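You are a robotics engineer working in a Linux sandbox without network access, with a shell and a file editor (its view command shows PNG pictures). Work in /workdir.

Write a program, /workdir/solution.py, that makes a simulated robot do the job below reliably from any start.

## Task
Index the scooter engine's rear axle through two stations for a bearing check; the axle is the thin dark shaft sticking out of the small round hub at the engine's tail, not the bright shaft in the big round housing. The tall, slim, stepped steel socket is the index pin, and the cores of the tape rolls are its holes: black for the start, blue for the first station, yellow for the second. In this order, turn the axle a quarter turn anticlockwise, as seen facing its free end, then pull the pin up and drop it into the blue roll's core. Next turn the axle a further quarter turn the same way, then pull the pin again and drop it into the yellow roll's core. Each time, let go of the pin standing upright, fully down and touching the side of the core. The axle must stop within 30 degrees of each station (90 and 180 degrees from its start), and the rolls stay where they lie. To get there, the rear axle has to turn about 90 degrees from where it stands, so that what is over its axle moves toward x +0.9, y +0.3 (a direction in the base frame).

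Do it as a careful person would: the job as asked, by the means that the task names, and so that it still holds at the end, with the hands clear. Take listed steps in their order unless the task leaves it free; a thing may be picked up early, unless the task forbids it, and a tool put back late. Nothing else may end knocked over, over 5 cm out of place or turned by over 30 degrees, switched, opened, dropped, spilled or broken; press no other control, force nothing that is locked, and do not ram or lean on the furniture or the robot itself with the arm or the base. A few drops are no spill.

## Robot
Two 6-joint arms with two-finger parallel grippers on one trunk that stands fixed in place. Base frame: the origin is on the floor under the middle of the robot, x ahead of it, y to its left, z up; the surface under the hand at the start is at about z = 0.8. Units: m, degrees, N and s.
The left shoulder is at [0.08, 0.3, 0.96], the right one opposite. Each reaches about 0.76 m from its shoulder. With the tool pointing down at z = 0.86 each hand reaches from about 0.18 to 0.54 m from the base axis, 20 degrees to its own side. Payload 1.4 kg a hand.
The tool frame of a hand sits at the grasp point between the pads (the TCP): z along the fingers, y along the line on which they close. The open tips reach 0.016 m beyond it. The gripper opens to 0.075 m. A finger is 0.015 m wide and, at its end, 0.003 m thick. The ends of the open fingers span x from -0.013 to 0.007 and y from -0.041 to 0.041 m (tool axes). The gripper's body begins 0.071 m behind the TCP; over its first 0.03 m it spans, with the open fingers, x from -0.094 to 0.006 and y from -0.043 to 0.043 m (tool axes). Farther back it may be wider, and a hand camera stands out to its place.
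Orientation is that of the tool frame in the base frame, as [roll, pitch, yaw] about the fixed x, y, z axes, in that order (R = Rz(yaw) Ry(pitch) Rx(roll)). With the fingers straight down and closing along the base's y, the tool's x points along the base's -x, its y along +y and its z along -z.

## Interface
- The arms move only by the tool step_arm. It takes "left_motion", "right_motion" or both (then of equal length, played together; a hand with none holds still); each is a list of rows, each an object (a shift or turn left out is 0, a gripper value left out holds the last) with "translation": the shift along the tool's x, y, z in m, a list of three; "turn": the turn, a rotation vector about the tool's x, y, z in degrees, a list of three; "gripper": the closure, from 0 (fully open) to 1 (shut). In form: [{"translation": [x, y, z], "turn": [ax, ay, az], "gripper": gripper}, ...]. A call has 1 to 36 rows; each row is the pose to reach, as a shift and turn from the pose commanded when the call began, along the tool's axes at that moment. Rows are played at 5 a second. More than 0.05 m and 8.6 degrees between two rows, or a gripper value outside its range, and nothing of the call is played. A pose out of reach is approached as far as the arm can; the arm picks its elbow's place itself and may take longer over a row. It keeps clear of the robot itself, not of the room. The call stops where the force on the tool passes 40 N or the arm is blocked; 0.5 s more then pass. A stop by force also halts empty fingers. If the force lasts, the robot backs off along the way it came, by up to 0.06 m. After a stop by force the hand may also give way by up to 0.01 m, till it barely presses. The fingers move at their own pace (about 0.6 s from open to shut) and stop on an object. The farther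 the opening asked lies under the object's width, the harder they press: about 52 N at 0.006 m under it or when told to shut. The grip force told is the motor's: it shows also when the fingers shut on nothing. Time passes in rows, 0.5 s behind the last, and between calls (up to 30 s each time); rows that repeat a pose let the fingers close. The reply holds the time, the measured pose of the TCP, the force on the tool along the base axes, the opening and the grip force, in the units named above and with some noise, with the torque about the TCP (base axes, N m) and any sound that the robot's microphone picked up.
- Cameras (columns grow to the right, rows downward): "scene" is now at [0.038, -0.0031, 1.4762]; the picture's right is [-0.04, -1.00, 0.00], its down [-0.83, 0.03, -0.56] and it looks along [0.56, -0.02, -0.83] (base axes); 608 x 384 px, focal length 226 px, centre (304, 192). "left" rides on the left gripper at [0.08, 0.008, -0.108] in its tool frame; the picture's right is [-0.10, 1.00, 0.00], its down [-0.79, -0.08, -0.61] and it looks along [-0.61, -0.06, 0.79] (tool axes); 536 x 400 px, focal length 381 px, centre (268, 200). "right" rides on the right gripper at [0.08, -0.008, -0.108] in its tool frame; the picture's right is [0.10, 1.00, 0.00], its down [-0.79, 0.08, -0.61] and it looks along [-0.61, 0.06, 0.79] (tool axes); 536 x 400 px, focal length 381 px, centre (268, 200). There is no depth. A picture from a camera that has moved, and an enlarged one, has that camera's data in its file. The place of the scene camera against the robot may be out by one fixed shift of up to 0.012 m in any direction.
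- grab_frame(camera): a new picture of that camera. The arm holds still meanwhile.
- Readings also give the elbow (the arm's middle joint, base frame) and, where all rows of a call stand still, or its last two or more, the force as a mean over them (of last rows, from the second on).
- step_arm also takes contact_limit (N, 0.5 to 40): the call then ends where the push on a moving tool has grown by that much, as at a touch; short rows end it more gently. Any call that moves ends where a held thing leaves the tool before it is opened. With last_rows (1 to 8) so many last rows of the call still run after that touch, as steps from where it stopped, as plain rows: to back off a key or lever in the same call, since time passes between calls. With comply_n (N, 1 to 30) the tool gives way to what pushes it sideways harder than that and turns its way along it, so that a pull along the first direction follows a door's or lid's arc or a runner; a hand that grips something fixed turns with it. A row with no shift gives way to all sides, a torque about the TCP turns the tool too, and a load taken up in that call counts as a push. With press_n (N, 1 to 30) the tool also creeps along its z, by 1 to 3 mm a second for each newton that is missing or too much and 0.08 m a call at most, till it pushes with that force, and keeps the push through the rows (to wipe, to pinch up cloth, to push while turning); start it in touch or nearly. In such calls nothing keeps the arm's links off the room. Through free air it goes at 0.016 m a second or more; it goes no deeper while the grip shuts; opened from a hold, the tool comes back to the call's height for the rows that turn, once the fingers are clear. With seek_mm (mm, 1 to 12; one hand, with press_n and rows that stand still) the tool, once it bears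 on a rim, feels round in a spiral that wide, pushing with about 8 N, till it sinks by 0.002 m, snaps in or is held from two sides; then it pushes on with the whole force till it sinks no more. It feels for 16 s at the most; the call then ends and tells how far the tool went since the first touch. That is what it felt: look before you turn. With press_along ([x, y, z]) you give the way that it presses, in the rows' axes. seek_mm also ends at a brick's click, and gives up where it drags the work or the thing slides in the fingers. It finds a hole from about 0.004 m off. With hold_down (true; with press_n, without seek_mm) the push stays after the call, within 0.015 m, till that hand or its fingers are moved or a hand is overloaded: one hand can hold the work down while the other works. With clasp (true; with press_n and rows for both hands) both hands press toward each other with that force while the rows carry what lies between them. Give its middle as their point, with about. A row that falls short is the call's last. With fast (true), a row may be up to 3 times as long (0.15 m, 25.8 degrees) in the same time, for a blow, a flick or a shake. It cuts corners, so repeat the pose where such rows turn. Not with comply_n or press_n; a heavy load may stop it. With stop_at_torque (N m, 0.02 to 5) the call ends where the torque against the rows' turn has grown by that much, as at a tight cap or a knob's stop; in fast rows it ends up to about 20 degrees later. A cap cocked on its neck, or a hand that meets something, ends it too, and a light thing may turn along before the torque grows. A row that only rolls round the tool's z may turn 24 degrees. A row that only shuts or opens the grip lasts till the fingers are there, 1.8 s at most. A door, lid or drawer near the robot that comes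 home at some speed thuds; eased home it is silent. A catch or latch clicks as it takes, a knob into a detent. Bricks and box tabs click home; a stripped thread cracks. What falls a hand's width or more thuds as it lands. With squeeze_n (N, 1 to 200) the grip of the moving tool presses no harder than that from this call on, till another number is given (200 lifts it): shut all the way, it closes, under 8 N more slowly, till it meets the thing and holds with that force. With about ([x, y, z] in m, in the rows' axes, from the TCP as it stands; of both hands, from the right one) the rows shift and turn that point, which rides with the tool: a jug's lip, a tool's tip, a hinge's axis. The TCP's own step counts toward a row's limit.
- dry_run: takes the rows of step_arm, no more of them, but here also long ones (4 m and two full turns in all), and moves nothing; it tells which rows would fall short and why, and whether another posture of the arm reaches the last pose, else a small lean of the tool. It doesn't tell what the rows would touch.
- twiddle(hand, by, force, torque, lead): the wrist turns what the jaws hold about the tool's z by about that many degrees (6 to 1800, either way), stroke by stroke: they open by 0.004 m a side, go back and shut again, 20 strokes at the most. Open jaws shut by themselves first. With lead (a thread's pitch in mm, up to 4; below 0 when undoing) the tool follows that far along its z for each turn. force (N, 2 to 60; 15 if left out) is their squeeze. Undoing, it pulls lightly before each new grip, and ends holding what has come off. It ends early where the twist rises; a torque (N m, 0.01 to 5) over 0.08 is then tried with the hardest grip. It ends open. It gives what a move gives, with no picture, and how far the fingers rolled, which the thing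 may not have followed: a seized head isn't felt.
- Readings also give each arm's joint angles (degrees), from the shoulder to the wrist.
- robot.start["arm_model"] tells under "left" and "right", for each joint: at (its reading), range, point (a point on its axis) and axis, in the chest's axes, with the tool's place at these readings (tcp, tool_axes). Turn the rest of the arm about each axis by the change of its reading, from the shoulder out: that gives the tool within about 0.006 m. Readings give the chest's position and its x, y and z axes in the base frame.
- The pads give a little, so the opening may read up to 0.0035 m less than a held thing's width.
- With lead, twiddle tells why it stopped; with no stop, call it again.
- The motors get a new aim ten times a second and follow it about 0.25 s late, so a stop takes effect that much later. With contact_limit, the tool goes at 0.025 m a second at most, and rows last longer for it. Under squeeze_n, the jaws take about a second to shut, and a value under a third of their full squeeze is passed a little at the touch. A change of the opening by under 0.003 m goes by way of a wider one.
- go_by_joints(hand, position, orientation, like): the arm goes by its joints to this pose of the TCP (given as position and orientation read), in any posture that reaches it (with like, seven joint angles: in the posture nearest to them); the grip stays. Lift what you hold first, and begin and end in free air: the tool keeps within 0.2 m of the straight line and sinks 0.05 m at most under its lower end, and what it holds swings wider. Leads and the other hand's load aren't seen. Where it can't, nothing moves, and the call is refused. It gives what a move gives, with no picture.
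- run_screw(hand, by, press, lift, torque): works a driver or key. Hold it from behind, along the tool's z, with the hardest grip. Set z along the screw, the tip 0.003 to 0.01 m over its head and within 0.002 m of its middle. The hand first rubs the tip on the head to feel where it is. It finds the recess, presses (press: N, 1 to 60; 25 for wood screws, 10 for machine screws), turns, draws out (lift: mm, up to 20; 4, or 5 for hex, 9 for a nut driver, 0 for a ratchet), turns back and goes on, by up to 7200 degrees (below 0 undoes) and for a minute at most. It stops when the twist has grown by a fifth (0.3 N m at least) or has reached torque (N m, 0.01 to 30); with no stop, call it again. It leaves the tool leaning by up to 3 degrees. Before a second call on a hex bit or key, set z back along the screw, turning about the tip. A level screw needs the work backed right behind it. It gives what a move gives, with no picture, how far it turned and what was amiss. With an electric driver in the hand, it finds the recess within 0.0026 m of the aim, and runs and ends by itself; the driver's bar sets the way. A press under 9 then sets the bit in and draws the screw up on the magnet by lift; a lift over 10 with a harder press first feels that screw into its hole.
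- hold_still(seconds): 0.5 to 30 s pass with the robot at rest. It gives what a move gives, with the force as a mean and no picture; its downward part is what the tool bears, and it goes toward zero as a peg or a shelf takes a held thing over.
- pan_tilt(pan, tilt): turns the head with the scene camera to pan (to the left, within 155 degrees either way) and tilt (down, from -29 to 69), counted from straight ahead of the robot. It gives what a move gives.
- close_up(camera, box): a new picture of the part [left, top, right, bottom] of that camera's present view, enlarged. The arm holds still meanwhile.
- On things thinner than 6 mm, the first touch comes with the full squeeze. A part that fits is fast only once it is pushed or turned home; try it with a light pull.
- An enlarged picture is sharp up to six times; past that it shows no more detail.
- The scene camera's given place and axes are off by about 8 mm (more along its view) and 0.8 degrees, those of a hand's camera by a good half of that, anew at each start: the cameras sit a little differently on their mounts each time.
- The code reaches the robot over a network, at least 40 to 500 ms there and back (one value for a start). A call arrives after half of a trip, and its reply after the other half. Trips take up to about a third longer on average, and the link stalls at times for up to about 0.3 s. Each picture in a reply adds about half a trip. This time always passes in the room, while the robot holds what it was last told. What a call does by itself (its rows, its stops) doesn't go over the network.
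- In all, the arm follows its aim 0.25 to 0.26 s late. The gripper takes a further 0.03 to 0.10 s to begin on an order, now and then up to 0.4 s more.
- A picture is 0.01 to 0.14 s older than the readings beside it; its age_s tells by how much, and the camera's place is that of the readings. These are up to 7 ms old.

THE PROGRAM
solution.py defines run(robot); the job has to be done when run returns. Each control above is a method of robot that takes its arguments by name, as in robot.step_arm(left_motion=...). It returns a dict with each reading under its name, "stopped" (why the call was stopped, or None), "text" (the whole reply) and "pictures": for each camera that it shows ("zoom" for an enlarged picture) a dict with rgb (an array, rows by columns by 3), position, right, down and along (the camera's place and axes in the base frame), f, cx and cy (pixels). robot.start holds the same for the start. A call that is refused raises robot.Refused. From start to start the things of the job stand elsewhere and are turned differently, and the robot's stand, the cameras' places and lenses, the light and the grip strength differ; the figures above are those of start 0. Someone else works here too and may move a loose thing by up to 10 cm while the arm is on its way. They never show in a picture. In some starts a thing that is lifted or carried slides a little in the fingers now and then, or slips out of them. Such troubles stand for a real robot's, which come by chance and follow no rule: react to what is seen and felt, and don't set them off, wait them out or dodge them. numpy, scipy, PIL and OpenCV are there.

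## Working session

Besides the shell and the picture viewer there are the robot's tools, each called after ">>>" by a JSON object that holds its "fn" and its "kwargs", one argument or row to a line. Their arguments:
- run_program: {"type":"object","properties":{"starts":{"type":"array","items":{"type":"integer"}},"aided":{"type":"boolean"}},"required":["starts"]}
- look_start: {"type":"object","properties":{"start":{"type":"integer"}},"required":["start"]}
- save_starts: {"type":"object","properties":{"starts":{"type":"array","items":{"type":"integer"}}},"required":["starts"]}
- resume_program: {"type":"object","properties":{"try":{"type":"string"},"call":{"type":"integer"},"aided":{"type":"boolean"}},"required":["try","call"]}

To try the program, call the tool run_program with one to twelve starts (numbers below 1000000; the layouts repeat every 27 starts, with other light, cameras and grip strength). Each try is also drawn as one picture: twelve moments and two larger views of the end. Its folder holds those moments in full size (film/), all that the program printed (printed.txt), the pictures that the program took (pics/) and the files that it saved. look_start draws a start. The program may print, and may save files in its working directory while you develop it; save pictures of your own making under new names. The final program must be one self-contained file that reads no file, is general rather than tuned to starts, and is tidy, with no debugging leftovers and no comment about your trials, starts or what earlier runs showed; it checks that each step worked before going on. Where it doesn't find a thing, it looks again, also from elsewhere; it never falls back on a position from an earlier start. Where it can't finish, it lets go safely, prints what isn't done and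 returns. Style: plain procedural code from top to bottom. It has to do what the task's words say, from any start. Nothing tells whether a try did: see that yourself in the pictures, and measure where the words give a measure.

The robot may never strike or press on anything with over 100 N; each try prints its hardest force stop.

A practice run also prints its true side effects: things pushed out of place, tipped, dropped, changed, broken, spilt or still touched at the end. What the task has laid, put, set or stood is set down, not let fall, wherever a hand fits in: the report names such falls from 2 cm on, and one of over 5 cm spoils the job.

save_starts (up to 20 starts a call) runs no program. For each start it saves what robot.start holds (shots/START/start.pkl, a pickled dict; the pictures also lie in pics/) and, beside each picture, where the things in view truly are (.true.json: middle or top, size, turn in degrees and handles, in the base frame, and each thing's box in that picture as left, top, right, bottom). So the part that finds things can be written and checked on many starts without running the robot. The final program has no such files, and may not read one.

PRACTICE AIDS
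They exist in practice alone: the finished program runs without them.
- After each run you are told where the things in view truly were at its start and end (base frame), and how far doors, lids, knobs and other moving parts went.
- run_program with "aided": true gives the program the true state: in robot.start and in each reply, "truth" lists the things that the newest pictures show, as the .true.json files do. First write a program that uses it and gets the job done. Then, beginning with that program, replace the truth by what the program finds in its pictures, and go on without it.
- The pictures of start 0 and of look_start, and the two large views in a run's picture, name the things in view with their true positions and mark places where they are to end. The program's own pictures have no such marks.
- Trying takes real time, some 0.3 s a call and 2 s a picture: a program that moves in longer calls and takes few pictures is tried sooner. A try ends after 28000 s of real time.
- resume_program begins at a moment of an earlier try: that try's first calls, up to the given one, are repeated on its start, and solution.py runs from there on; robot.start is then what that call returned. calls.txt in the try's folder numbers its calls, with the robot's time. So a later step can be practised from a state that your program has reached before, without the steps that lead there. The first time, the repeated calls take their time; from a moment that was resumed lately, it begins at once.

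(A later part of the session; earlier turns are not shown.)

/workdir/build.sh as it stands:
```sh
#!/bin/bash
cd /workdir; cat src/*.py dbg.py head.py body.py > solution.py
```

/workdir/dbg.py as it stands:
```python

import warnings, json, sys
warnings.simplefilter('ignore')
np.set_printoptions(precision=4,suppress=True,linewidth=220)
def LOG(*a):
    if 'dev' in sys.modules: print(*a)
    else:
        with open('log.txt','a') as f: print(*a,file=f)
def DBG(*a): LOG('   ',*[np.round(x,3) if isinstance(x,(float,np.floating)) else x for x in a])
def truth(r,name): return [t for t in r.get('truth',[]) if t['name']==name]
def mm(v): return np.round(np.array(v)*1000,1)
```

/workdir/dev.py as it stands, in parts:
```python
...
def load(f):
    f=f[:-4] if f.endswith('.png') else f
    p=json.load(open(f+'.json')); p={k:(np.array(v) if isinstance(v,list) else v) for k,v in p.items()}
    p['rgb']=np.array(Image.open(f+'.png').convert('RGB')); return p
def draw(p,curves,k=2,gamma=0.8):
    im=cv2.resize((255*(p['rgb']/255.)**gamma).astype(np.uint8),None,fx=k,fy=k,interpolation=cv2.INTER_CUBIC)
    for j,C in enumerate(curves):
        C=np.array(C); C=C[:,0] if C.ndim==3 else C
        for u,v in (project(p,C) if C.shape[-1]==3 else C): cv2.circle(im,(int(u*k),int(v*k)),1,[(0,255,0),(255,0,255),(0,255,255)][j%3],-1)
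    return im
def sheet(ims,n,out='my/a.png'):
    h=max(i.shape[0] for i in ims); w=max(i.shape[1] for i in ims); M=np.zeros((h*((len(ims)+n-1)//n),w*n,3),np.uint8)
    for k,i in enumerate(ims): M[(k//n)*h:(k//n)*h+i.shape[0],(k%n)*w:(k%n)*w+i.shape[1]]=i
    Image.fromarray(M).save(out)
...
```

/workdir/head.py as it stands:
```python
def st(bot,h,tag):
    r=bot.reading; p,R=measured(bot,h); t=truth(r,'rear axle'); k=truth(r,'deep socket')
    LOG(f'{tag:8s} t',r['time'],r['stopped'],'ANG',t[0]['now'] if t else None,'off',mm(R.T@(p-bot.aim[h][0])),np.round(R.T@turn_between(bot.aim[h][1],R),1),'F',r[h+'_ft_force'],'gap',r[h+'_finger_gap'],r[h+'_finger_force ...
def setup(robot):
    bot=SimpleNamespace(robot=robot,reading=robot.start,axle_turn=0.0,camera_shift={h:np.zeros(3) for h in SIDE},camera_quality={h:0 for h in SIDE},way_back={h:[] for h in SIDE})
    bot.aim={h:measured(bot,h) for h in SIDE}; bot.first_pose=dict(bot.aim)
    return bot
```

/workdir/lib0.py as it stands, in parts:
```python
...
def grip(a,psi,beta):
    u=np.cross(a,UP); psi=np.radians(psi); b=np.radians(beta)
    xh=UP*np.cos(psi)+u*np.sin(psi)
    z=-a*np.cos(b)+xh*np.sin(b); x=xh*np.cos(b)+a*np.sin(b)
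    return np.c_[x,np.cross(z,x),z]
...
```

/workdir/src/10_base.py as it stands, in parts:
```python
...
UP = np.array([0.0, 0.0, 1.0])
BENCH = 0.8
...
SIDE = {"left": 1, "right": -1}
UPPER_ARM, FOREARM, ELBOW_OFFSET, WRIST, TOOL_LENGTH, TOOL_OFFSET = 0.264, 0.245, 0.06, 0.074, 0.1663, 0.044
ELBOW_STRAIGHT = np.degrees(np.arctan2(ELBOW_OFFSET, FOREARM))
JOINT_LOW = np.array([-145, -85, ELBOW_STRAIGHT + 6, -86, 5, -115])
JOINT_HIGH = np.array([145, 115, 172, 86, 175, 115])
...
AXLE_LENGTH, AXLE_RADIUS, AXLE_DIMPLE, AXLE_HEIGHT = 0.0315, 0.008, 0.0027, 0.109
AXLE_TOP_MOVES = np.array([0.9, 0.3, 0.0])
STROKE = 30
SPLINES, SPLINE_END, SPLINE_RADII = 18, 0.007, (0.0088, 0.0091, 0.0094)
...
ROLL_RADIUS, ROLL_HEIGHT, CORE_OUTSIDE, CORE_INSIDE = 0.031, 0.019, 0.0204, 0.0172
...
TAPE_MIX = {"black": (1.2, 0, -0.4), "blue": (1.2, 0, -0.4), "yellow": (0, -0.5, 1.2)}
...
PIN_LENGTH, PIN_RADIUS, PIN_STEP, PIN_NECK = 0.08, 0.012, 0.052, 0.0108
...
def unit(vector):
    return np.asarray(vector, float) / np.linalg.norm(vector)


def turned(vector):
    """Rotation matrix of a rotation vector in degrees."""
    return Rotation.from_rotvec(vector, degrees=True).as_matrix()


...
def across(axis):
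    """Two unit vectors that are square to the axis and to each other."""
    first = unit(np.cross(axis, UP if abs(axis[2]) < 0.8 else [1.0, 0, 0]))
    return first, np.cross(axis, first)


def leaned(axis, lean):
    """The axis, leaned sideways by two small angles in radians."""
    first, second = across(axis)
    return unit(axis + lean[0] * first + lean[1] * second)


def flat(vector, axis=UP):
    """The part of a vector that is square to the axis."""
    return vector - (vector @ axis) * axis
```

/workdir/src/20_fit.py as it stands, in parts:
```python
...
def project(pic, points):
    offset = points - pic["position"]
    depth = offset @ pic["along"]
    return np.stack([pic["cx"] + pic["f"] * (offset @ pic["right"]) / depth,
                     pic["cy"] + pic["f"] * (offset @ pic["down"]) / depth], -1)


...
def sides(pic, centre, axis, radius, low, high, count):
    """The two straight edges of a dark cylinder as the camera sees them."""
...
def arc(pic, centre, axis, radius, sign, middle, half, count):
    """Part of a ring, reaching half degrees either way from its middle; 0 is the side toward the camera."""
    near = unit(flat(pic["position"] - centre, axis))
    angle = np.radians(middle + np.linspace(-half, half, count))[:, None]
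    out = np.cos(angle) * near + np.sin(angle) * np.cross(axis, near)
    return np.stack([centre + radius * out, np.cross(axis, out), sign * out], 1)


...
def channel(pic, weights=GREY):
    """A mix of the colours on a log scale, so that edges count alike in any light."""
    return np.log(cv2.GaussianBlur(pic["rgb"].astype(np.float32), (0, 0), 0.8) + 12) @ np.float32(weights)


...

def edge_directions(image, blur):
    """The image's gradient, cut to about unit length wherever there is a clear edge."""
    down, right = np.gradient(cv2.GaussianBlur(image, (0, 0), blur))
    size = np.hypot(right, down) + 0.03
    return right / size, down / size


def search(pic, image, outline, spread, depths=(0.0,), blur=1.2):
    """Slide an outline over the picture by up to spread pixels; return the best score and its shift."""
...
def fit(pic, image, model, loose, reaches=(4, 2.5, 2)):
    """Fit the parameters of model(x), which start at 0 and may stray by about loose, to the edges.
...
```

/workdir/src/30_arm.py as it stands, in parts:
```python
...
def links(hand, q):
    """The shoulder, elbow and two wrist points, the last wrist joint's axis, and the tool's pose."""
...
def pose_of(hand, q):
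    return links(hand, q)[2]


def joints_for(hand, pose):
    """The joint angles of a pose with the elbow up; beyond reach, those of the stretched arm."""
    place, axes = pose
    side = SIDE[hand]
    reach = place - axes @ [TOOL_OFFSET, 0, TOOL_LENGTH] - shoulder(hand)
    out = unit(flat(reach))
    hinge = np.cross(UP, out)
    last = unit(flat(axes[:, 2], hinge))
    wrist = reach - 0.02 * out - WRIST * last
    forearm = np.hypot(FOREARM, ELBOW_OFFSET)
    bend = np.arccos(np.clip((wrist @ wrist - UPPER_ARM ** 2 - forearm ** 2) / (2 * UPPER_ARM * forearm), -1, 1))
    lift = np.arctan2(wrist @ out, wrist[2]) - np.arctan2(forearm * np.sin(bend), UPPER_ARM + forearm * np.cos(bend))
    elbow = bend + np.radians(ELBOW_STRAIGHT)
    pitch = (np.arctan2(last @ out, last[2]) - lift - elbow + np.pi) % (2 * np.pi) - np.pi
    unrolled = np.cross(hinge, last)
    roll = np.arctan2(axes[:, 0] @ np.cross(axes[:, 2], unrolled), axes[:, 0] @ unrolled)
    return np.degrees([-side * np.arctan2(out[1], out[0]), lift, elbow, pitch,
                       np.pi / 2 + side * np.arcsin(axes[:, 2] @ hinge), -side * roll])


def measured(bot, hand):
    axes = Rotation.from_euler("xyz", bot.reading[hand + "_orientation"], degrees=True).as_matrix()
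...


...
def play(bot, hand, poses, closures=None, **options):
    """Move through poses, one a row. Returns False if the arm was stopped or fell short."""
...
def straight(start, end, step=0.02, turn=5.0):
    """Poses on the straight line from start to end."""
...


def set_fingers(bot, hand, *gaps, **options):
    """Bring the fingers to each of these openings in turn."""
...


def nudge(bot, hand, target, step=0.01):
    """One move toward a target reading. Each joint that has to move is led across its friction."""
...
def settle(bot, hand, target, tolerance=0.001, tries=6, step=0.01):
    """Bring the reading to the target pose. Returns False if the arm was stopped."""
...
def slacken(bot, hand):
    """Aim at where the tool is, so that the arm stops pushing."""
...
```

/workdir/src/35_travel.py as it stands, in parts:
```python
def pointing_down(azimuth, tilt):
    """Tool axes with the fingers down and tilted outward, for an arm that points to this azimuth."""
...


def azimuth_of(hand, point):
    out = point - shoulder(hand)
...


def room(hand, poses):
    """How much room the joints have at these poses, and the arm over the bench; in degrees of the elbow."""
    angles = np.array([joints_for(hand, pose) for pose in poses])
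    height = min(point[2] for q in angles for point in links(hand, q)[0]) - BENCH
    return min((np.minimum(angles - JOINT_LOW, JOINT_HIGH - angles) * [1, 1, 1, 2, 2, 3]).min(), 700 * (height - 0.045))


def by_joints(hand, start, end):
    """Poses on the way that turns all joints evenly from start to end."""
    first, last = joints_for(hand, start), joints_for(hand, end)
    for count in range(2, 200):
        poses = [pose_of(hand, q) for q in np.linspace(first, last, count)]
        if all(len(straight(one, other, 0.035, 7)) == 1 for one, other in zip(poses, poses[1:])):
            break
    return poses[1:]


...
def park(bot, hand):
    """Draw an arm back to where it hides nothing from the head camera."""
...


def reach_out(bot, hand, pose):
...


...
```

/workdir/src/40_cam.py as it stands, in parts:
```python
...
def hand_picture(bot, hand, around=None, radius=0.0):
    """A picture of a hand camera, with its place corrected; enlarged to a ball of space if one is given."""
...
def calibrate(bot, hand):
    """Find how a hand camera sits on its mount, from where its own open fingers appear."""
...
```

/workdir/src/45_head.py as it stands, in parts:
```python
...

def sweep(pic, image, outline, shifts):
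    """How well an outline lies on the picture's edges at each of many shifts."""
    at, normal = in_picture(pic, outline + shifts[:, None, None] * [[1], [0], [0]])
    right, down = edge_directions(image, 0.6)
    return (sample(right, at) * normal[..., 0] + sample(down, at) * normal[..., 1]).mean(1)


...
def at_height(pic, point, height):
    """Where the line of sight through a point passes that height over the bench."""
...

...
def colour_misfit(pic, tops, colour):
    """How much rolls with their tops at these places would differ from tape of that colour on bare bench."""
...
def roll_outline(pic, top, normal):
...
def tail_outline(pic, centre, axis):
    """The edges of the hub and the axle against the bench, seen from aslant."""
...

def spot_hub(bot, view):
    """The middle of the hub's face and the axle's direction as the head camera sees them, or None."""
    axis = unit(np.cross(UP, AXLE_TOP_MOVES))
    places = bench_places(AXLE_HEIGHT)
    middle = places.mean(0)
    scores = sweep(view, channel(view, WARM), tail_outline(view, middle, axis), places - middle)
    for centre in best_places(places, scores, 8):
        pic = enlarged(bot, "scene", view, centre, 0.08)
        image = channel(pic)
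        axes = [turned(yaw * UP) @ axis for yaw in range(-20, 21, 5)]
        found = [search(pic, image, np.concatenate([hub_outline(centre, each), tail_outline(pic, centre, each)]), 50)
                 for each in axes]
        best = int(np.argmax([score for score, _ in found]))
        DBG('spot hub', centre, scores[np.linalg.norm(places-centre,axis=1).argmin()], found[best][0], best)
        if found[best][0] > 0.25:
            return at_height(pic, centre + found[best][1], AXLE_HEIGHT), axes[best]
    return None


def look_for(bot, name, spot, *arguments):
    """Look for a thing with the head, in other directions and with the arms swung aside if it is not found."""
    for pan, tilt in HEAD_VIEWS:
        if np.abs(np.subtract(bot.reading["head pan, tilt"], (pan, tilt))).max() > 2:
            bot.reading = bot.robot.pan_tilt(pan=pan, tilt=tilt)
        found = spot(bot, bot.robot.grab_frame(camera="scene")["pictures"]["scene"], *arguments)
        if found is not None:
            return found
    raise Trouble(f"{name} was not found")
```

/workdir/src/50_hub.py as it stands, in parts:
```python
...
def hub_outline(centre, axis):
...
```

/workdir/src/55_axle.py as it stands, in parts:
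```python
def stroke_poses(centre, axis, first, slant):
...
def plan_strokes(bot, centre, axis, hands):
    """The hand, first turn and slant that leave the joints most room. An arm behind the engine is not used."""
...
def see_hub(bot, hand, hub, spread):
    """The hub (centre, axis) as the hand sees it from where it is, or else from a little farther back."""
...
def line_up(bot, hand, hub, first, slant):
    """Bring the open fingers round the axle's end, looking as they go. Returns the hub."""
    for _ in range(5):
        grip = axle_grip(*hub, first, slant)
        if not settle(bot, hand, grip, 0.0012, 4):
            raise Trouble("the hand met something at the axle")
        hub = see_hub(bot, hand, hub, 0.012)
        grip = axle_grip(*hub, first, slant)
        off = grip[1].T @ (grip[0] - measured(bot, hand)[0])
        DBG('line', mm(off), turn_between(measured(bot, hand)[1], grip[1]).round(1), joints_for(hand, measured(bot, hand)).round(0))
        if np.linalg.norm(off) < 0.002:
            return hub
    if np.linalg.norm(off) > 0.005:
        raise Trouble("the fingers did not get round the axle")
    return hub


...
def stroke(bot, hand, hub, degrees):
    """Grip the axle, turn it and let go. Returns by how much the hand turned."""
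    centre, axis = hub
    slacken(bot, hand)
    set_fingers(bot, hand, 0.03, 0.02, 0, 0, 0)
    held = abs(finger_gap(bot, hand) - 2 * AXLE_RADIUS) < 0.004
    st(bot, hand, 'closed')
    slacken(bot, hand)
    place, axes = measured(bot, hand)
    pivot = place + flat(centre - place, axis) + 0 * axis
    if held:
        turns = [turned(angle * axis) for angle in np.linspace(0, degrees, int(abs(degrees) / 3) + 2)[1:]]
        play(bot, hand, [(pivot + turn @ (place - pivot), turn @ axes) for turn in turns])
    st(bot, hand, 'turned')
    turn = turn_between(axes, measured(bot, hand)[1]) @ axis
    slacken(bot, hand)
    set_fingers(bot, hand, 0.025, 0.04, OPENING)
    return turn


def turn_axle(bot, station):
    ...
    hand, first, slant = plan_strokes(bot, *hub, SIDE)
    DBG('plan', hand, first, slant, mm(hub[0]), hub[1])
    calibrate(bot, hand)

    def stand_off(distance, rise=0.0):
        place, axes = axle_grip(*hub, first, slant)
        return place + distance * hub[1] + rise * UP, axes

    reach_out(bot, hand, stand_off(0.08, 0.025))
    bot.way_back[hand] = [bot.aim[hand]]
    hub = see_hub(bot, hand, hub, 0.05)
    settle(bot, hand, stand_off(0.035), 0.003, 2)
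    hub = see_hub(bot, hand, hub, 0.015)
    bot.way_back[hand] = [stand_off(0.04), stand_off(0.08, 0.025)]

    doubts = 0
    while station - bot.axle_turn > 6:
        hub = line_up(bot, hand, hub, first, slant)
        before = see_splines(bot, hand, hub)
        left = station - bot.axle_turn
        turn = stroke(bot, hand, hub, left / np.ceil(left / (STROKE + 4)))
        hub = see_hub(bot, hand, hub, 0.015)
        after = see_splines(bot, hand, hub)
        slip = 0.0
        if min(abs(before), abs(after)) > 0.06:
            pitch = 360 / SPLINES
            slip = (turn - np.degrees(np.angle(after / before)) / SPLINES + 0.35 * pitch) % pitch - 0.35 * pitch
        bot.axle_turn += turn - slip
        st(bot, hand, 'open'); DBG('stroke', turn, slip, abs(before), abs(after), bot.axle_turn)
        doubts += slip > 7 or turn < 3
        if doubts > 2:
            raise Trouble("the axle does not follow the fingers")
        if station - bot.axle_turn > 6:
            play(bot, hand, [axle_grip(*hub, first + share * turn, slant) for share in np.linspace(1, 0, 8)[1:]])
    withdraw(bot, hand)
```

```bash
cd /workdir; for s in 7 13 2; do echo "== $s"; cat runs/013_start$s/log.txt | grep -v '  hub' | cut -c1-125; done
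```

```text
== 7
    spot hub [ 0.69  -0.14   0.909] 0.72 0.433 4
    plan left 85 20 [ 689.1 -139.9  909. ] [-0.3162  0.9487  0.    ]
    calib left None [ 3.7  0.5 -1.6] 0.974
    line [ 0.  -0.  -0.7] [-0.5  0.  -0.2] [ 33.  82.  43. -39.  73. -93.]
closed   t 16.8 None ANG 0.1 off [0.4 0.5 0.5] [ 0.2  0.  -0.2] F [-0.1, 1.1, 0.9] gap 0.0171 51.8 [0.4, 0.2, 0.84] 0 [[0.362
turned   t 20.4 None ANG 28.6 off [1.8 0.5 0.6] [-1.4  0.4  1.4] F [0.5, -1.5, -0.8] gap 0.0171 52.1 [0.4, 0.2, 0.84] 0 [[0.3
open     t 22.9 None ANG 28.6 off [-0.4 -0.3  0.3] [-0.1  0.1  0.2] F [-0.6, -0.2, -1.0] gap 0.075 0.1 [0.4, 0.2, 0.84] 0 [[0
    stroke 28.226 -0.852 0.317 0.283 29.078
    line [-1.6  2.8 -0.4] [-0.3 -0.4 -0.3] [ 33.  83.  43. -39.  73. -93.]
    line [ 1.6  2.6 -0.2] [0. 0. 0.] [ 33.  82.  43. -40.  72. -93.]
    line [ 2.3  0.8 -0.6] [ 0.2 -0.   0.5] [ 32.  82.  43. -39.  72. -93.]
    line [-0.5 -0.1  0.3] [-0.1 -0.1  0.2] [ 32.  82.  44. -39.  72. -93.]
closed   t 36.5 None ANG 28.5 off [-1.2 -0.9 -0.1] [-0.  -0.1  0.1] F [2.2, -1.6, -0.3] gap 0.0157 52.2 [0.4, 0.2, 0.84] 0 [[
turned   t 40.0 None ANG 55.7 off [ 1.6 -0.1  1.2] [-1.   0.5  2.9] F [4.8, -2.4, -0.1] gap 0.0157 52.3 [0.4, 0.2, 0.84] 0 [[
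open     t 43.4 None ANG 55.4 off [-0.3 -0.4  0.3] [0.  0.1 0.7] F [-0.9, 0.4, 0.7] gap 0.0745 0.0 [0.4, 0.2, 0.84] 0 [[0.362
    stroke 27.401 -0.17 0.287 0.323 56.65
    line [-1.   3.5 -0.3] [-0.4 -0.2 -0. ] [ 33.  83.  43. -39.  72. -93.]
    line [-0.6  0.6  0.5] [-0.1  0.1  0.1] [ 33.  82.  44. -40.  72. -93.]
closed   t 53.7 None ANG 54.8 off [-0.1 -0.1 -0.7] [-0.2 -0.   0.3] F [-0.2, 0.4, 0.8] gap 0.0157 51.5 [0.4, 0.2, 0.84] 0 [[0
turned   t 57.4 None ANG 83.9 off [2.7 0.4 0.5] [-0.9  0.8  2.7] F [2.9, -1.8, 0.3] gap 0.0157 52.6 [0.4, 0.2, 0.84] 0 [[0.36
open     t 59.9 None ANG 83.5 off [-0.  -1.5  0.3] [0.  0.2 0.1] F [1.1, -0.2, -1.0] gap 0.0745 0.1 [0.4, 0.2, 0.84] 0 [[0.36
    stroke 30.478 3.02 0.243 0.281 84.109
== 13
    spot hub [ 0.72  -0.165  0.909] 0.668 0.373 4
    plan left 70 15 [ 719.2 -163.8  909. ] [-0.3162  0.9487  0.    ]
    calib left None [-0.1  2.7 -2.4] 0.974
    line [-3.7 13.2  6. ] [-0.3 -0.6 -1.6] [  31.   99.   18.  -34.   66. -106.]
    line [-2.1 11.7  7.1] [ 0.7  0.1 -1. ] [  31.   98.   21.  -37.   66. -106.]
    line [7.6 9.7 2. ] [-0.4 -0.7  0.6] [  31.   97.   23.  -36.   65. -106.]
    line [ 6.3 10.8  2.1] [-0.5 -0.8  0. ] [  31.   97.   22.  -35.   66. -106.]
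    line [ 5.4 11.5  2.5] [-0.6 -1.2  0.1] [  31.   97.   22.  -35.   65. -106.]
== 2
    spot hub [ 0.785 -0.215  0.909] 0.639 0.241 5
    spot hub [ 0.86  -0.425  0.909] 0.522 0.145 0
    spot hub [ 0.755 -0.325  0.909] 0.489 0.136 7
    spot hub [0.77  0.455 0.909] 0.47 0.082 2
    spot hub [ 0.49  -0.205  0.909] 0.445 0.111 8
    spot hub [0.48  0.47  0.909] 0.435 0.083 0
    spot hub [ 0.725 -0.26   0.909] 0.426 0.109 0
    spot hub [ 0.8   -0.4    0.909] 0.405 0.18 6
    spot hub [ 0.775 -0.21   0.909] 0.642 0.286 4
    plan right 85 40 [ 776.8 -212.3  909. ] [-0.3162  0.9487  0.    ]
    calib right None [ 3.3 -1.7 -4.3] 1.0
    line [ 0.2  2.  -0.3] [ 0.3 -0.1  0.2] [ 18.  72.  66. -49. 139.  94.]
closed   t 30.7 None ANG 0.3 off [0.1 1.6 0.2] [-0.3  0.1  0. ] F [1.7, 0.7, -0.7] gap 0.0158 57.8 [0.45, 0.15, 0.84] 0 [[0.3
turned   t 34.3 None ANG 30.1 off [ 1.6 -0.1  0.9] [-0.3  0.4  0.9] F [-5.0, -2.1, -2.0] gap 0.0158 57.9 [0.45, 0.15, 0.84] 0
open     t 37.0 None ANG 30.1 off [-0.3  0.1  0.3] [-0.   0.   0.1] F [-3.0, -0.5, 0.6] gap 0.0748 0.1 [0.45, 0.15, 0.84] 0 [
    stroke 29.087 0.666 0.198 0.309 28.42
    line [ 1.3  4.3 -2.2] [ 0.1 -0.6  1.5] [ 19.  72.  64. -48. 140.  94.]
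    line [-1.1  0.8  1.5] [ 0.4 -0.  -0.6] [ 19.  71.  66. -49. 138.  94.]
    line [-1.2  0.9  0.5] [-0.2 -0.1 -0.2] [ 19.  71.  66. -48. 138.  95.]
closed   t 53.8 None ANG 30.5 off [ 0.1  0.2 -0. ] [-0.1 -0.1 -0.4] F [-1.5, -0.1, 0.3] gap 0.0158 57.4 [0.45, 0.15, 0.84] 0 
turned   t 57.5 None ANG 61.1 off [0.2 0.1 1.8] [-0.4  0.2  0.9] F [2.9, 0.4, 0.4] gap 0.0156 58.4 [0.45, 0.15, 0.84] 0 [[0.3
open     t 60.0 None ANG 61.0 off [ 0.2 -0.4  0.2] [-0.1 -0.1  0.1] F [0.9, -0.1, 0.1] gap 0.0745 0.1 [0.45, 0.15, 0.84] 0 [[
    stroke 29.838 -0.438 0.295 0.297 58.696
    line [ 1.6  1.3 -2.3] [0.1 0.3 2. ] [ 19.  73.  64. -48. 141.  94.]
    line [-2.2 -0.4  2. ] [ 0.2  0.1 -0.6] [ 19.  71.  66. -49. 138.  95.]
    line [-1.  -0.9  0.6] [-0.2 -0.1  0.1] [ 18.  71.  65. -48. 139.  95.]
closed   t 75.3 None ANG 61.1 off [ 0.3 -1.1 -0. ] [ 0.1  0.1 -0.5] F [0.1, -0.2, 0.8] gap 0.0158 57.6 [0.45, 0.15, 0.84] 0 [
turned   t 79.0 None ANG 90.5 off [ 1.5 -0.2  0.6] [-0.3  0.6  0.3] F [1.8, 0.4, 0.6] gap 0.0158 57.5 [0.45, 0.15, 0.84] 0 [[
open     t 81.7 None ANG 90.3 off [ 0.1 -0.1  0.3] [-0.   0.1  0.1] F [0.1, -0.1, -0.4] gap 0.0747 0.1 [0.45, 0.15, 0.84] 0 [
    stroke 30.903 2.166 0.246 0.294 87.433
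```

```bash
cd /workdir && cat > t13.py <<'E'
from t7 import *
ims=[]
for s,view,T,Z in cases:
    pic=Z[0]; centre=np.array([t['centre'] for t in T if t['name']=='rear axle'][0]); axis=unit(np.cross(UP,AXLE_TOP_MOVES))
    image=channel(pic); row=[]
    for depths in [(0,),(-0.03,0,0.03)]:
      for blur in (1.2,0.8):
        axes = [turned(yaw * UP) @ axis for yaw in range(-20, 21, 5)]
        found = [search(pic, image, np.concatenate([hub_outline(centre, each), tail_outline(pic, centre, each)]), 60,depths,blur) for each in axes]
        best = int(np.argmax([score for score, _ in found])); row.append(f'{found[best][0]:.2f} {best}')
    c=centre+found[best][1]; a=axes[best]
    m=lambda x:np.concatenate([hub_outline(c+x[:3], leaned(a,x[3:])), tail_outline(pic, c+x[:3], leaned(a,x[3:]))])
    x,q=fit(pic,image,m,[0.01]*3+[0.05]*2,(3,2,1.5))
    print(s,row,round(q,2),mm(c+x[:3]-centre),mm(at_height(pic,c+x[:3],AXLE_HEIGHT)-centre),leaned(a,x[3:]))
    u,v=project(pic,c).astype(int)
    if s in (2,5,3,0): ims.append(draw(pic,[m(x)],2)[max(2*v-280,0):2*v+280,2*u-220:2*u+220])
sheet(ims,4)
E
python t13.py
```

```text
0 ['0.46 4', '0.46 4', '0.46 4', '0.46 4'] 0.44 [ 9.9  8.9 -4.6] [ 4.2 11.1  0. ] [-0.3398  0.9404  0.0139]
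4 ['0.52 4', '0.50 4', '0.52 4', '0.50 4'] 0.44 [ 3.5 -4.1 -2.5] [ 0.5 -2.4  0. ] [-0.3198  0.9471 -0.0278]
2 ['0.30 5', '0.29 5', '0.33 4', '0.31 4'] 0.41 [ -9.  -16.3  33.8] [ 34.5 -28.9   0. ] [-0.3178  0.948  -0.018 ]
1 ['0.42 4', '0.44 4', '0.42 4', '0.44 4'] 0.45 [ 4.5  2.5 -3.6] [0.4 3.  0. ] [-0.3213  0.947   0.0037]
7 ['0.38 4', '0.40 4', '0.38 4', '0.40 4'] 0.45 [-10.1  -4.9  -8.4] [-19.4  -2.8   0. ] [-0.3196  0.9475  0.0051]
9 ['0.42 4', '0.42 4', '0.42 4', '0.42 4'] 0.42 [-13.    0.4 -12.1] [-26.2   4.3   0. ] [-0.3194  0.9476  0.0055]
5 ['0.28 4', '0.28 4', '0.43 4', '0.42 4'] 0.37 [-18.2   5.2  21.7] [ 6.9 -3.9  0. ] [-0.3225  0.9465  0.0068]
3 ['0.28 3', '0.27 3', '0.48 4', '0.47 4'] 0.44 [-21.1  16.1   7.5] [-12.1  12.6   0. ] [-0.3375  0.9412  0.0142]
15 ['0.39 4', '0.38 4', '0.43 4', '0.43 4'] 0.45 [ 12.2   2.9 -14.9] [-5.9  7.5  0. ] [-0.3256  0.9455 -0.0016]
11 ['0.32 4', '0.32 4', '0.32 4', '0.33 4'] 0.4 [ 3.8 -5.1  6.9] [11.8 -6.3  0. ] [-0.3181  0.948   0.0081]
13 ['0.30 4', '0.29 4', '0.40 4', '0.40 4'] 0.45 [ -8.2 -21.7  16.2] [ 10.5 -26.3   0. ] [-0.3228  0.9464 -0.0108]
10 ['0.46 4', '0.48 4', '0.46 4', '0.48 4'] 0.45 [6.1 4.1 1.3] [7.6 3.7 0. ] [-0.3209  0.9471  0.0071]
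```

View /workdir/my/a.png

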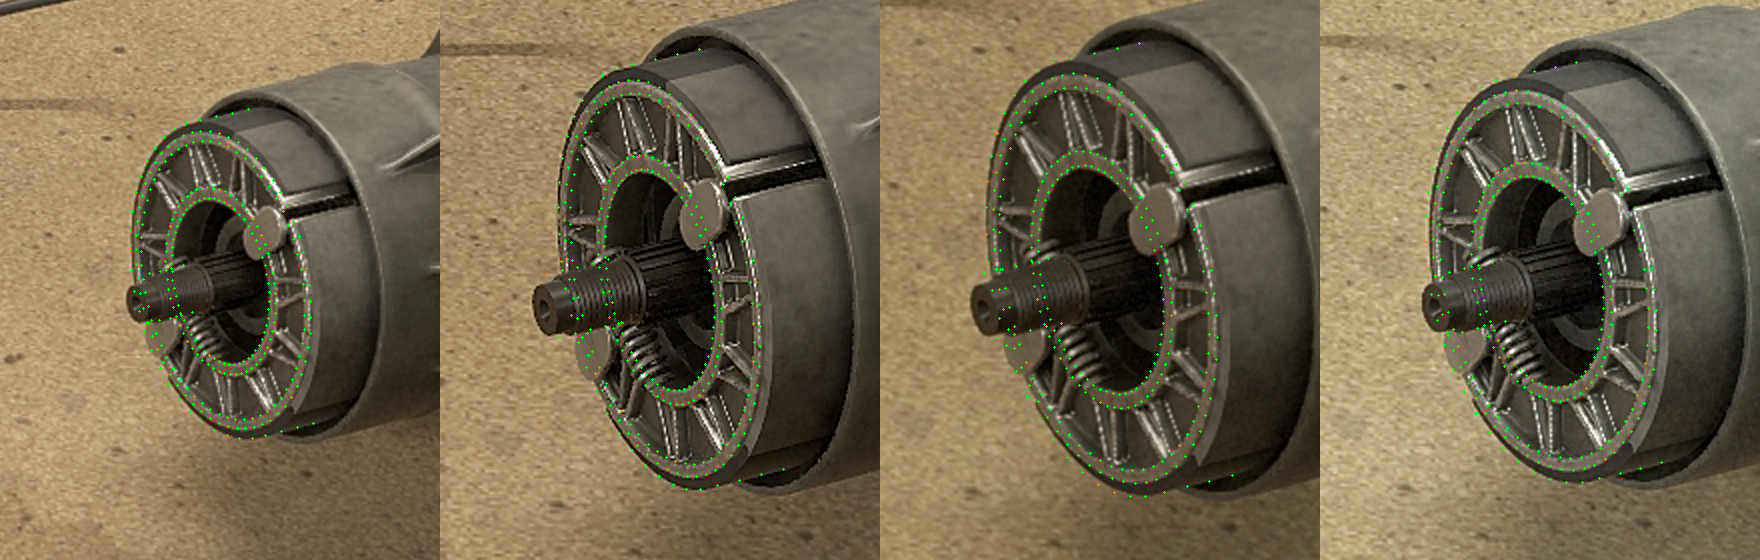

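```bash
cd /workdir && python - <<'E'
s=open('src/45_head.py').read()
old=s[s.index('        image = channel(pic)\n        axes'):s.index('def look_for')]
new='''        image = channel(pic)

        def outline(centre, axis):
            return np.concatenate([hub_outline(centre, axis), tail_outline(pic, centre, axis)])

        score, shift, guess = max((search(pic, image, outline(centre, guess), 50, np.arange(-0.06, 0.07, 0.02)) + (guess,)
                                   for guess in turned(np.arange(-21, 22, 7)[:, None] * UP) @ axis), key=lambda found: found[0])
        x, quality = fit(pic, image, lambda x: outline(centre + shift + x[:3], leaned(guess, x[3:])), [0.01] * 3 + [0.05] * 2)
        DBG('spot hub', centre, score, quality)
        if score > 0.27:
            by_size = centre + shift + x[:3]
            by_height = at_height(pic, by_size, AXLE_HEIGHT)
            return by_height + flat(by_size - by_height) / 2, unit(flat(leaned(guess, x[3:])))
    return None


'''
s=s.replace(old,new); open('src/45_head.py','w').write(s)

s=open('src/30_arm.py').read()
s=s.replace('''    """The joint angles of a pose with the elbow up; beyond reach, those of the stretched arm."""''','''    """The joint angles of a pose with the elbow up. Beyond reach the elbow comes out as bent backward."""''')
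s=s.replace('''    bend = np.arccos(np.clip((wrist @ wrist - UPPER_ARM ** 2 - forearm ** 2) / (2 * UPPER_ARM * forearm), -1, 1))
''','''    stretch = (wrist @ wrist - UPPER_ARM ** 2 - forearm ** 2) / (2 * UPPER_ARM * forearm)
    bend = np.arccos(max(stretch, -1)) if stretch <= 1 else -np.arccosh(stretch)
''')
open('src/30_arm.py','w').write(s)
E
cat > t14.py <<'E'
from t7 import *
class R:
    def __init__(s,z): s.z=z
    def close_up(s,camera,box): return {'pictures':{'zoom':s.z}}
import dev
for run in ['013_start2','013_start13','011_start1','013_start7']:
    view=load(sorted(glob.glob(f'runs/{run}/pics/00[1-9]_scene.png'))[0])
    Z=sorted(glob.glob(f'runs/{run}/pics/0[01]*_zoom.png'))[:8 if run=='013_start2' else 1]
    class Seq:
        k=0
        def close_up(s,camera,box): s.k+=1; return {'pictures':{'zoom':load(Z[min(s.k,len(Z))-1])}}
    src=open('src/45_head.py').read().replace('score > 0.27','score > 0.27 and print(mm(by(pic,centre+shift+x[:3])),leaned(guess,x[3:]))').replace('scores, 8)',f'scores, {len(Z)})')
    g=dict(vars(dev)); g['by']=lambda pic,p:(p+at_height(pic,p,0.109))/2; exec(src,g); t=time.time()
    g['spot_hub'](SimpleNamespace(robot=Seq()),view); print(time.time()-t)
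E
python t14.py
```

```text
    spot hub [ 0.785 -0.215  0.909] 0.465 0.56
[ 770.9 -209.3  925.5] [-0.3301  0.9437 -0.0206]
    spot hub [ 0.86  -0.425  0.909] 0.143 0.27
    spot hub [ 0.755 -0.325  0.909] 0.15 0.216
    spot hub [0.77  0.455 0.909] 0.089 0.184
    spot hub [ 0.49  -0.205  0.909] 0.118 0.23
    spot hub [0.48  0.47  0.909] 0.091 0.099
    spot hub [ 0.725 -0.26   0.909] 0.14 0.245
    spot hub [ 0.8   -0.4    0.909] 0.173 0.252
9.195031642913818
    spot hub [ 0.72  -0.165  0.909] 0.44 0.582
[ 711.5 -161.2  914.9] [-0.3288  0.9441 -0.0223]
1.988088607788086
    spot hub [ 0.71  -0.085  0.909] 0.406 0.514
[710.4 -84.3 907.3] [-0.3208  0.9471  0.0026]
1.5740249156951904
    spot hub [ 0.69  -0.14   0.909] 0.433 0.532
[ 693.5 -140.8  904.6] [-0.3267  0.9451  0.0065]
1.7686169147491455
```

```bash
cd /workdir && python - <<'E'
s=open('src/45_head.py').read()
s=s.replace("if score > 0.27:","if score > 0.27 and quality > 0.33:"); open('src/45_head.py','w').write(s)
s=open('src/30_arm.py').read()
s=s.replace('''Beyond reach the elbow comes out as bent backward."""''','''Beyond reach, those of the arm at full stretch."""''')
s=s.replace('''    bend = np.arccos(max(stretch, -1)) if stretch <= 1 else -np.arccosh(stretch)
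''','''    bend = max(np.arccos(np.clip(stretch, -1, 1)), np.radians(JOINT_LOW[2] - ELBOW_STRAIGHT))
''')
open('src/30_arm.py','w').write(s)
s=open('src/35_travel.py').read()
old=s[s.index('def room'):s.index('def by_joints')]
new='''def room(hand, poses):
    """How much room the joints have at these poses, and the arm over the bench; in degrees of the elbow."""
    angles = np.array([joints_for(hand, pose) for pose in poses])
    short = max(np.linalg.norm(pose_of(hand, q)[0] - pose[0]) for q, pose in zip(angles, poses))
    height = min(point[2] for q in angles for point in links(hand, q)[0]) - BENCH
    to_stops = np.minimum(angles - JOINT_LOW, JOINT_HIGH - angles) * [1, 1, 1, 2, 2, 3]
    return min(to_stops.min(), 700 * (height - 0.045)) - 1000 * short


'''
s=s.replace(old,new); open('src/35_travel.py','w').write(s)
s=open('src/55_axle.py').read()
old=s[s.index('    reach_out(bot, hand, stand_off(0.08'):s.index('    doubts = 0')]
new='''    reach_out(bot, hand, stand_off(0.1, 0.025))
    bot.way_back[hand] = [bot.aim[hand]]
    hub = see_hub(bot, hand, hub, 0.06)
    for distance in (0.05, 0.03):
        _, first, slant = plan_strokes(bot, *hub, [hand])
        DBG('plan', hand, first, slant, mm(hub[0]), hub[1], room(hand, stroke_poses(*hub, first, slant)))
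        settle(bot, hand, stand_off(distance), 0.004, 2)
        hub = see_hub(bot, hand, hub, 0.02)
    bot.way_back[hand] = [stand_off(0.04), stand_off(0.08, 0.025)]

'''
s=s.replace(old,new).replace("if np.linalg.norm(off) < 0.002:","if np.linalg.norm(off) < 0.0028:").replace("settle(bot, hand, grip, 0.0012, 4)","settle(bot, hand, grip, 0.0015, 4)")
s=s.replace("pivot = place + flat(centre - place, axis) + 0 * axis","pivot = place + flat(centre - place, axis)")
s=s.replace("while station - bot.axle_turn > 6:","while station - bot.axle_turn > AXLE_TOLERANCE:").replace("if station - bot.axle_turn > 6:","if station - bot.axle_turn > AXLE_TOLERANCE:")
open('src/55_axle.py','w').write(s)
E
sed -i 's/^STROKE = 30/STROKE, AXLE_TOLERANCE = 30, 10/' src/10_base.py
cat > src/60_pin.py <<'E'
# ---------------------------------------------------------------------------------- the pin and the rolls

def fit_roll(pic, colour, top, normal, spread):
    """The middle of a roll's top and its upward direction in a hand's picture; None if not seen."""
    image = channel(pic, TAPE_MIX[colour])
    pixels = int(spread * pic["f"] / np.linalg.norm(top - pic["position"])) + 2
    depths = np.linspace(-1, 1, 9) * min(spread, 0.03)
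    score, shift = search(pic, image, roll_outline(pic, top, normal), pixels, depths, 1.5)
    x, quality = fit(pic, image, lambda x: roll_outline(pic, top + shift + x[:3], leaned(normal, x[3:])),
                     [0.005] * 3 + [0.05] * 2, (6, 3, 2))
    top, normal = top + shift + x[:3], leaned(normal, x[3:])
    misfit = colour_misfit(pic, top[None], colour)[0]
    DBG('roll', colour, score, quality, misfit, mm(top), np.degrees(normal[:2]).round(1))
    return (top, normal) if quality > 0.4 else None


def pin_outline(pic, foot, axis, lowest):
    """The pin's edges from the height lowest upward."""
    top = foot + PIN_LENGTH * axis
    parts = [sides(pic, foot, axis, PIN_RADIUS, lowest + 0.002, PIN_STEP - 0.001, 20),
             sides(pic, foot, axis, PIN_NECK, PIN_STEP + 0.004, PIN_LENGTH - 0.002, 8),
             arc(pic, foot + PIN_STEP * axis, axis, PIN_RADIUS, -1, 0, 75, 14),
             arc(pic, top - 0.001 * axis, axis, PIN_NECK, -1, 0, 75, 12),
             arc(pic, top, axis, 0.0088, 1, 0, 65, 12),
             arc(pic, top - 0.002 * axis, axis, 0.0073, 1, 180, 50, 10)]
    if lowest == 0:
        parts.append(arc(pic, foot + 0.0005 * axis, axis, PIN_RADIUS, 1, 0, 80, 20))
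    return np.concatenate(parts)


def fit_standing_pin(pic, foot, axis, spread):
    """Where the foot of an upright pin stands on the plane through foot; None if it is not seen."""
    image = channel(pic, STEEL)
    first, second = across(axis)
    steps = np.arange(-spread, spread + 1e-6, 0.0004)
    shifts = (steps[:, None, None] * first + steps[:, None] * second).reshape(-1, 3)
    scores = sweep(pic, image, pin_outline(pic, foot, axis, 0.022), shifts, 1.5)
    foot = foot + shifts[scores.argmax()]
    x, quality = fit(pic, image, lambda x: pin_outline(pic, foot + x[:3], leaned(axis, x[3:]), 0.022),
                     [0.001, 0.001, 0.0002, 0.005, 0.005], (3, 2))
    DBG('standing', scores.max(), quality, mm(foot + x[:3]), np.degrees(x[3:]).round(1))
    return foot + x[:3] if quality > 0.4 else None


E
sed -i 's/^GREY, WARM = .*/GREY, WARM, STEEL = (1 \/ 3, 1 \/ 3, 1 \/ 3), (1.3, 0, -0.6), (0.3, 0.3, 0.5)/' src/10_base.py
python - <<'E'
s=open('/workdir/src/45_head.py').read()
s=s.replace("def sweep(pic, image, outline, shifts):","def sweep(pic, image, outline, shifts, blur=0.6):").replace("edge_directions(image, 0.6)","edge_directions(image, blur)")
open('/workdir/src/45_head.py','w').write(s)
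E
cat > body.py <<'E'
def run(robot):
    bot=setup(robot)
    for h in SIDE: park(bot,h)
    A=look_for(bot,'black',spot_roll,'black'); B=look_for(bot,'blue',spot_roll,'blue')
    tilt=20
    def at(h,top,z,side=0): 
        R=pointing_down(azimuth_of(h,top),tilt); return top+(z-ROLL_HEIGHT)*UP+side*R[:,1],R
    h=max(SIDE,key=lambda h:room(h,[at(h,A,0.12),at(h,B,0.12)])); calibrate(bot,h)
    reach_out(bot,h,at(h,A,0.13)); st(bot,h,'hover')
    top,n=fit_roll(hand_picture(bot,h),'black',A,UP,0.05)
    settle(bot,h,at(h,top,0.105),0.002,3)
    for i in range(3):
        pic=hand_picture(bot,h,top+0.02*UP,0.055)
        top,n=fit_roll(pic,'black',top,n,0.008); foot=fit_standing_pin(pic,top-ROLL_HEIGHT*n,n,0.006)
        R=at(h,top,0)[1]; grip=(foot+0.071*n-0.001*R[:,0],R); DBG('off',mm(R.T@(grip[0]-measured(bot,h)[0])))
        if i<2: settle(bot,h,grip,0.0008,5); st(bot,h,'at')
    slacken(bot,h); set_fingers(bot,h,0.04,0.03,0.026,0.023,0,0,0); st(bot,h,'closed')
    hand_picture(bot,h); hand_picture(bot,h,top+0.02*UP,0.045)
    p,R=measured(bot,h)
    for z in (0.015,0.03,0.042): nudge(bot,h,(p+z*UP,R)); st(bot,h,'lift')
    hand_picture(bot,h,top+0.06*UP,0.05)
    off=top-A; off[2]=0; z=p[2]+0.042
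    p2,R2=at(h,B+off,0); p2[2]=z
    play(bot,h,straight(bot.aim[h],((p2+bot.aim[h][0])/2,R2))); st(bot,h,'mid')
    hand_picture(bot,h); hand_picture(bot,h,measured(bot,h)[0]-0.04*UP,0.05)
    settle(bot,h,(p2,R2),0.002,3); st(bot,h,'over')
    pic=hand_picture(bot,h); top,n=fit_roll(pic,'blue',p2-0.094*UP,n,0.03)
    for z in (0.1,0.08,0.074):
        g=(top+(z-ROLL_HEIGHT)*n-0.001*R2[:,0],R2); settle(bot,h,g,0.0008,5); st(bot,h,f'z{z}')
        pic=hand_picture(bot,h,top+0.025*UP,0.05); top,n=fit_roll(pic,'blue',top,n,0.008)
    for k in range(4):
        p,R=bot.aim[h]; play(bot,h,straight((p,R),(p+0.002*R[:,1],R),0.001)); st(bot,h,'side')
        pic=hand_picture(bot,h,top+0.025*UP,0.05); top,n=fit_roll(pic,'blue',top,n,0.008)
    for k in range(6):
        p,R=bot.aim[h]; play(bot,h,straight((p,R),(p-0.002*UP,R),0.001)); st(bot,h,'down'); LOG(mm(measured(bot,h)[0]))
    pic=hand_picture(bot,h,top+0.025*UP,0.05); top,n=fit_roll(pic,'blue',top,n,0.008)
    slacken(bot,h); set_fingers(bot,h,0.025,0.03,0.045,0.075); st(bot,h,'open')
    pic=hand_picture(bot,h,top+0.025*UP,0.05); top,n=fit_roll(pic,'blue',top,n,0.008); foot=fit_standing_pin(pic,top-ROLL_HEIGHT*n,n,0.006); DBG('offset',mm(R2.T@flat(foot-top,n)))
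E
./build.sh
```

```text
(no output)
```

>>> {"fn": "run_program", "kwargs": {
  "starts": [0],
  "aided": true
}}

```text
start 0: the program ran to its end; ended at 65 s after 63 calls; force stops 0; side effects: none; picture: runs/014_start0/film.png
truly, at the start (base frame, m): rear axle middle [0.758, -0.287, 0.909], turned to 0.0 degrees (shut 0.0, open 360.0); deep socket middle [0.45, 0.05, 0.84], turned -90.0 degrees; insulating tape middle [0.345, -0.037, 0.809], turned -49.0 degrees; insulating tape middle [0.378, -0.164, 0.809], turned 148.0 degrees; centre stand middle [0.412, -0.456, 0.905], turned to -0.0 degrees (shut 85.0, open 0.0); long string of old sealant middle [0.504, -0.453, 0.802]; short string of old sealant middle [0.511, -0.448, 0.802]; grey hose middle [0.584, -0.208, 0.844]; gearbox cover middle [0.597, 0.339, 0.807], turned -86.0 degrees; water pump pliers middle [0.631, -0.434, 0.809], turned -90.0 degrees; insulating tape middle [0.45, 0.05, 0.809], turned -90.0 degrees; pliers handle middle [0.628, -0.418, 0.81], turned to -0.0 degrees (shut -3.0, open 28.0); grease brush middle [0.63, 0.14, 0.808], turned 2.0 degrees; battery pack middle [0.65, 0.45, 0.822], turned -90.0 degrees; piston middle [0.67, 0.19, 0.823], turned -70.0 degrees; scooter engine middle [0.631, -0.476, 1.034], turned -161.0 degrees
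truly, at the end (base frame, m): rear axle middle [0.758, -0.287, 0.909], turned to 0.0 degrees (shut 0.0, open 360.0); deep socket middle [0.346, -0.038, 0.84], turned -109.0 degrees; insulating tape middle [0.345, -0.037, 0.809], turned -49.0 degrees; insulating tape middle [0.378, -0.164, 0.809], turned 148.0 degrees; insulating tape middle [0.45, 0.05, 0.809], turned -90.0 degrees; crankshaft middle [0.514, -0.378, 1.063], turned to 0.0 degrees (shut 0.0, open 360.0); centre stand middle [0.412, -0.456, 0.905], turned to -0.0 degrees (shut 85.0, open 0.0); grey hose middle [0.584, -0.208, 0.844]; grease brush middle [0.63, 0.14, 0.808], turned 2.0 degrees; long string of old sealant middle [0.504, -0.453, 0.802]; scooter engine middle [0.631, -0.476, 1.034], turned -161.0 degrees; piston middle [0.67, 0.19, 0.823], turned -70.0 degrees; water pump pliers middle [0.631, -0.434, 0.809], turned -90.0 degrees; lighter middle [0.329, -0.637, 0.834], turned -165.0 degrees; pliers handle middle [0.628, -0.418, 0.81], turned to -0.0 degrees (shut -3.0, open 28.0)
truly, parts that move: rear axle turns from 0 (shut) to 360 (open) degrees: 0 at the start, 0 to 0 on the way, 0 at the end; centre stand turns from 85 (shut) to 0 (open) degrees: -0 at the start, -0 to -0 on the way, -0 at the end; pliers handle turns from -3 (shut) to 28 (open) degrees: -0 at the start, -0 to -0 on the way, -0 at the end; engine spark plug turns from 0 (shut) to 360 (open) degrees: 0 at the start, 0 to 0 on the way, 0 at the end; crankshaft turns from 0 (shut) to 360 (open) degrees: 0 at the start, 0 to 0 on the way, 0 at the end
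```

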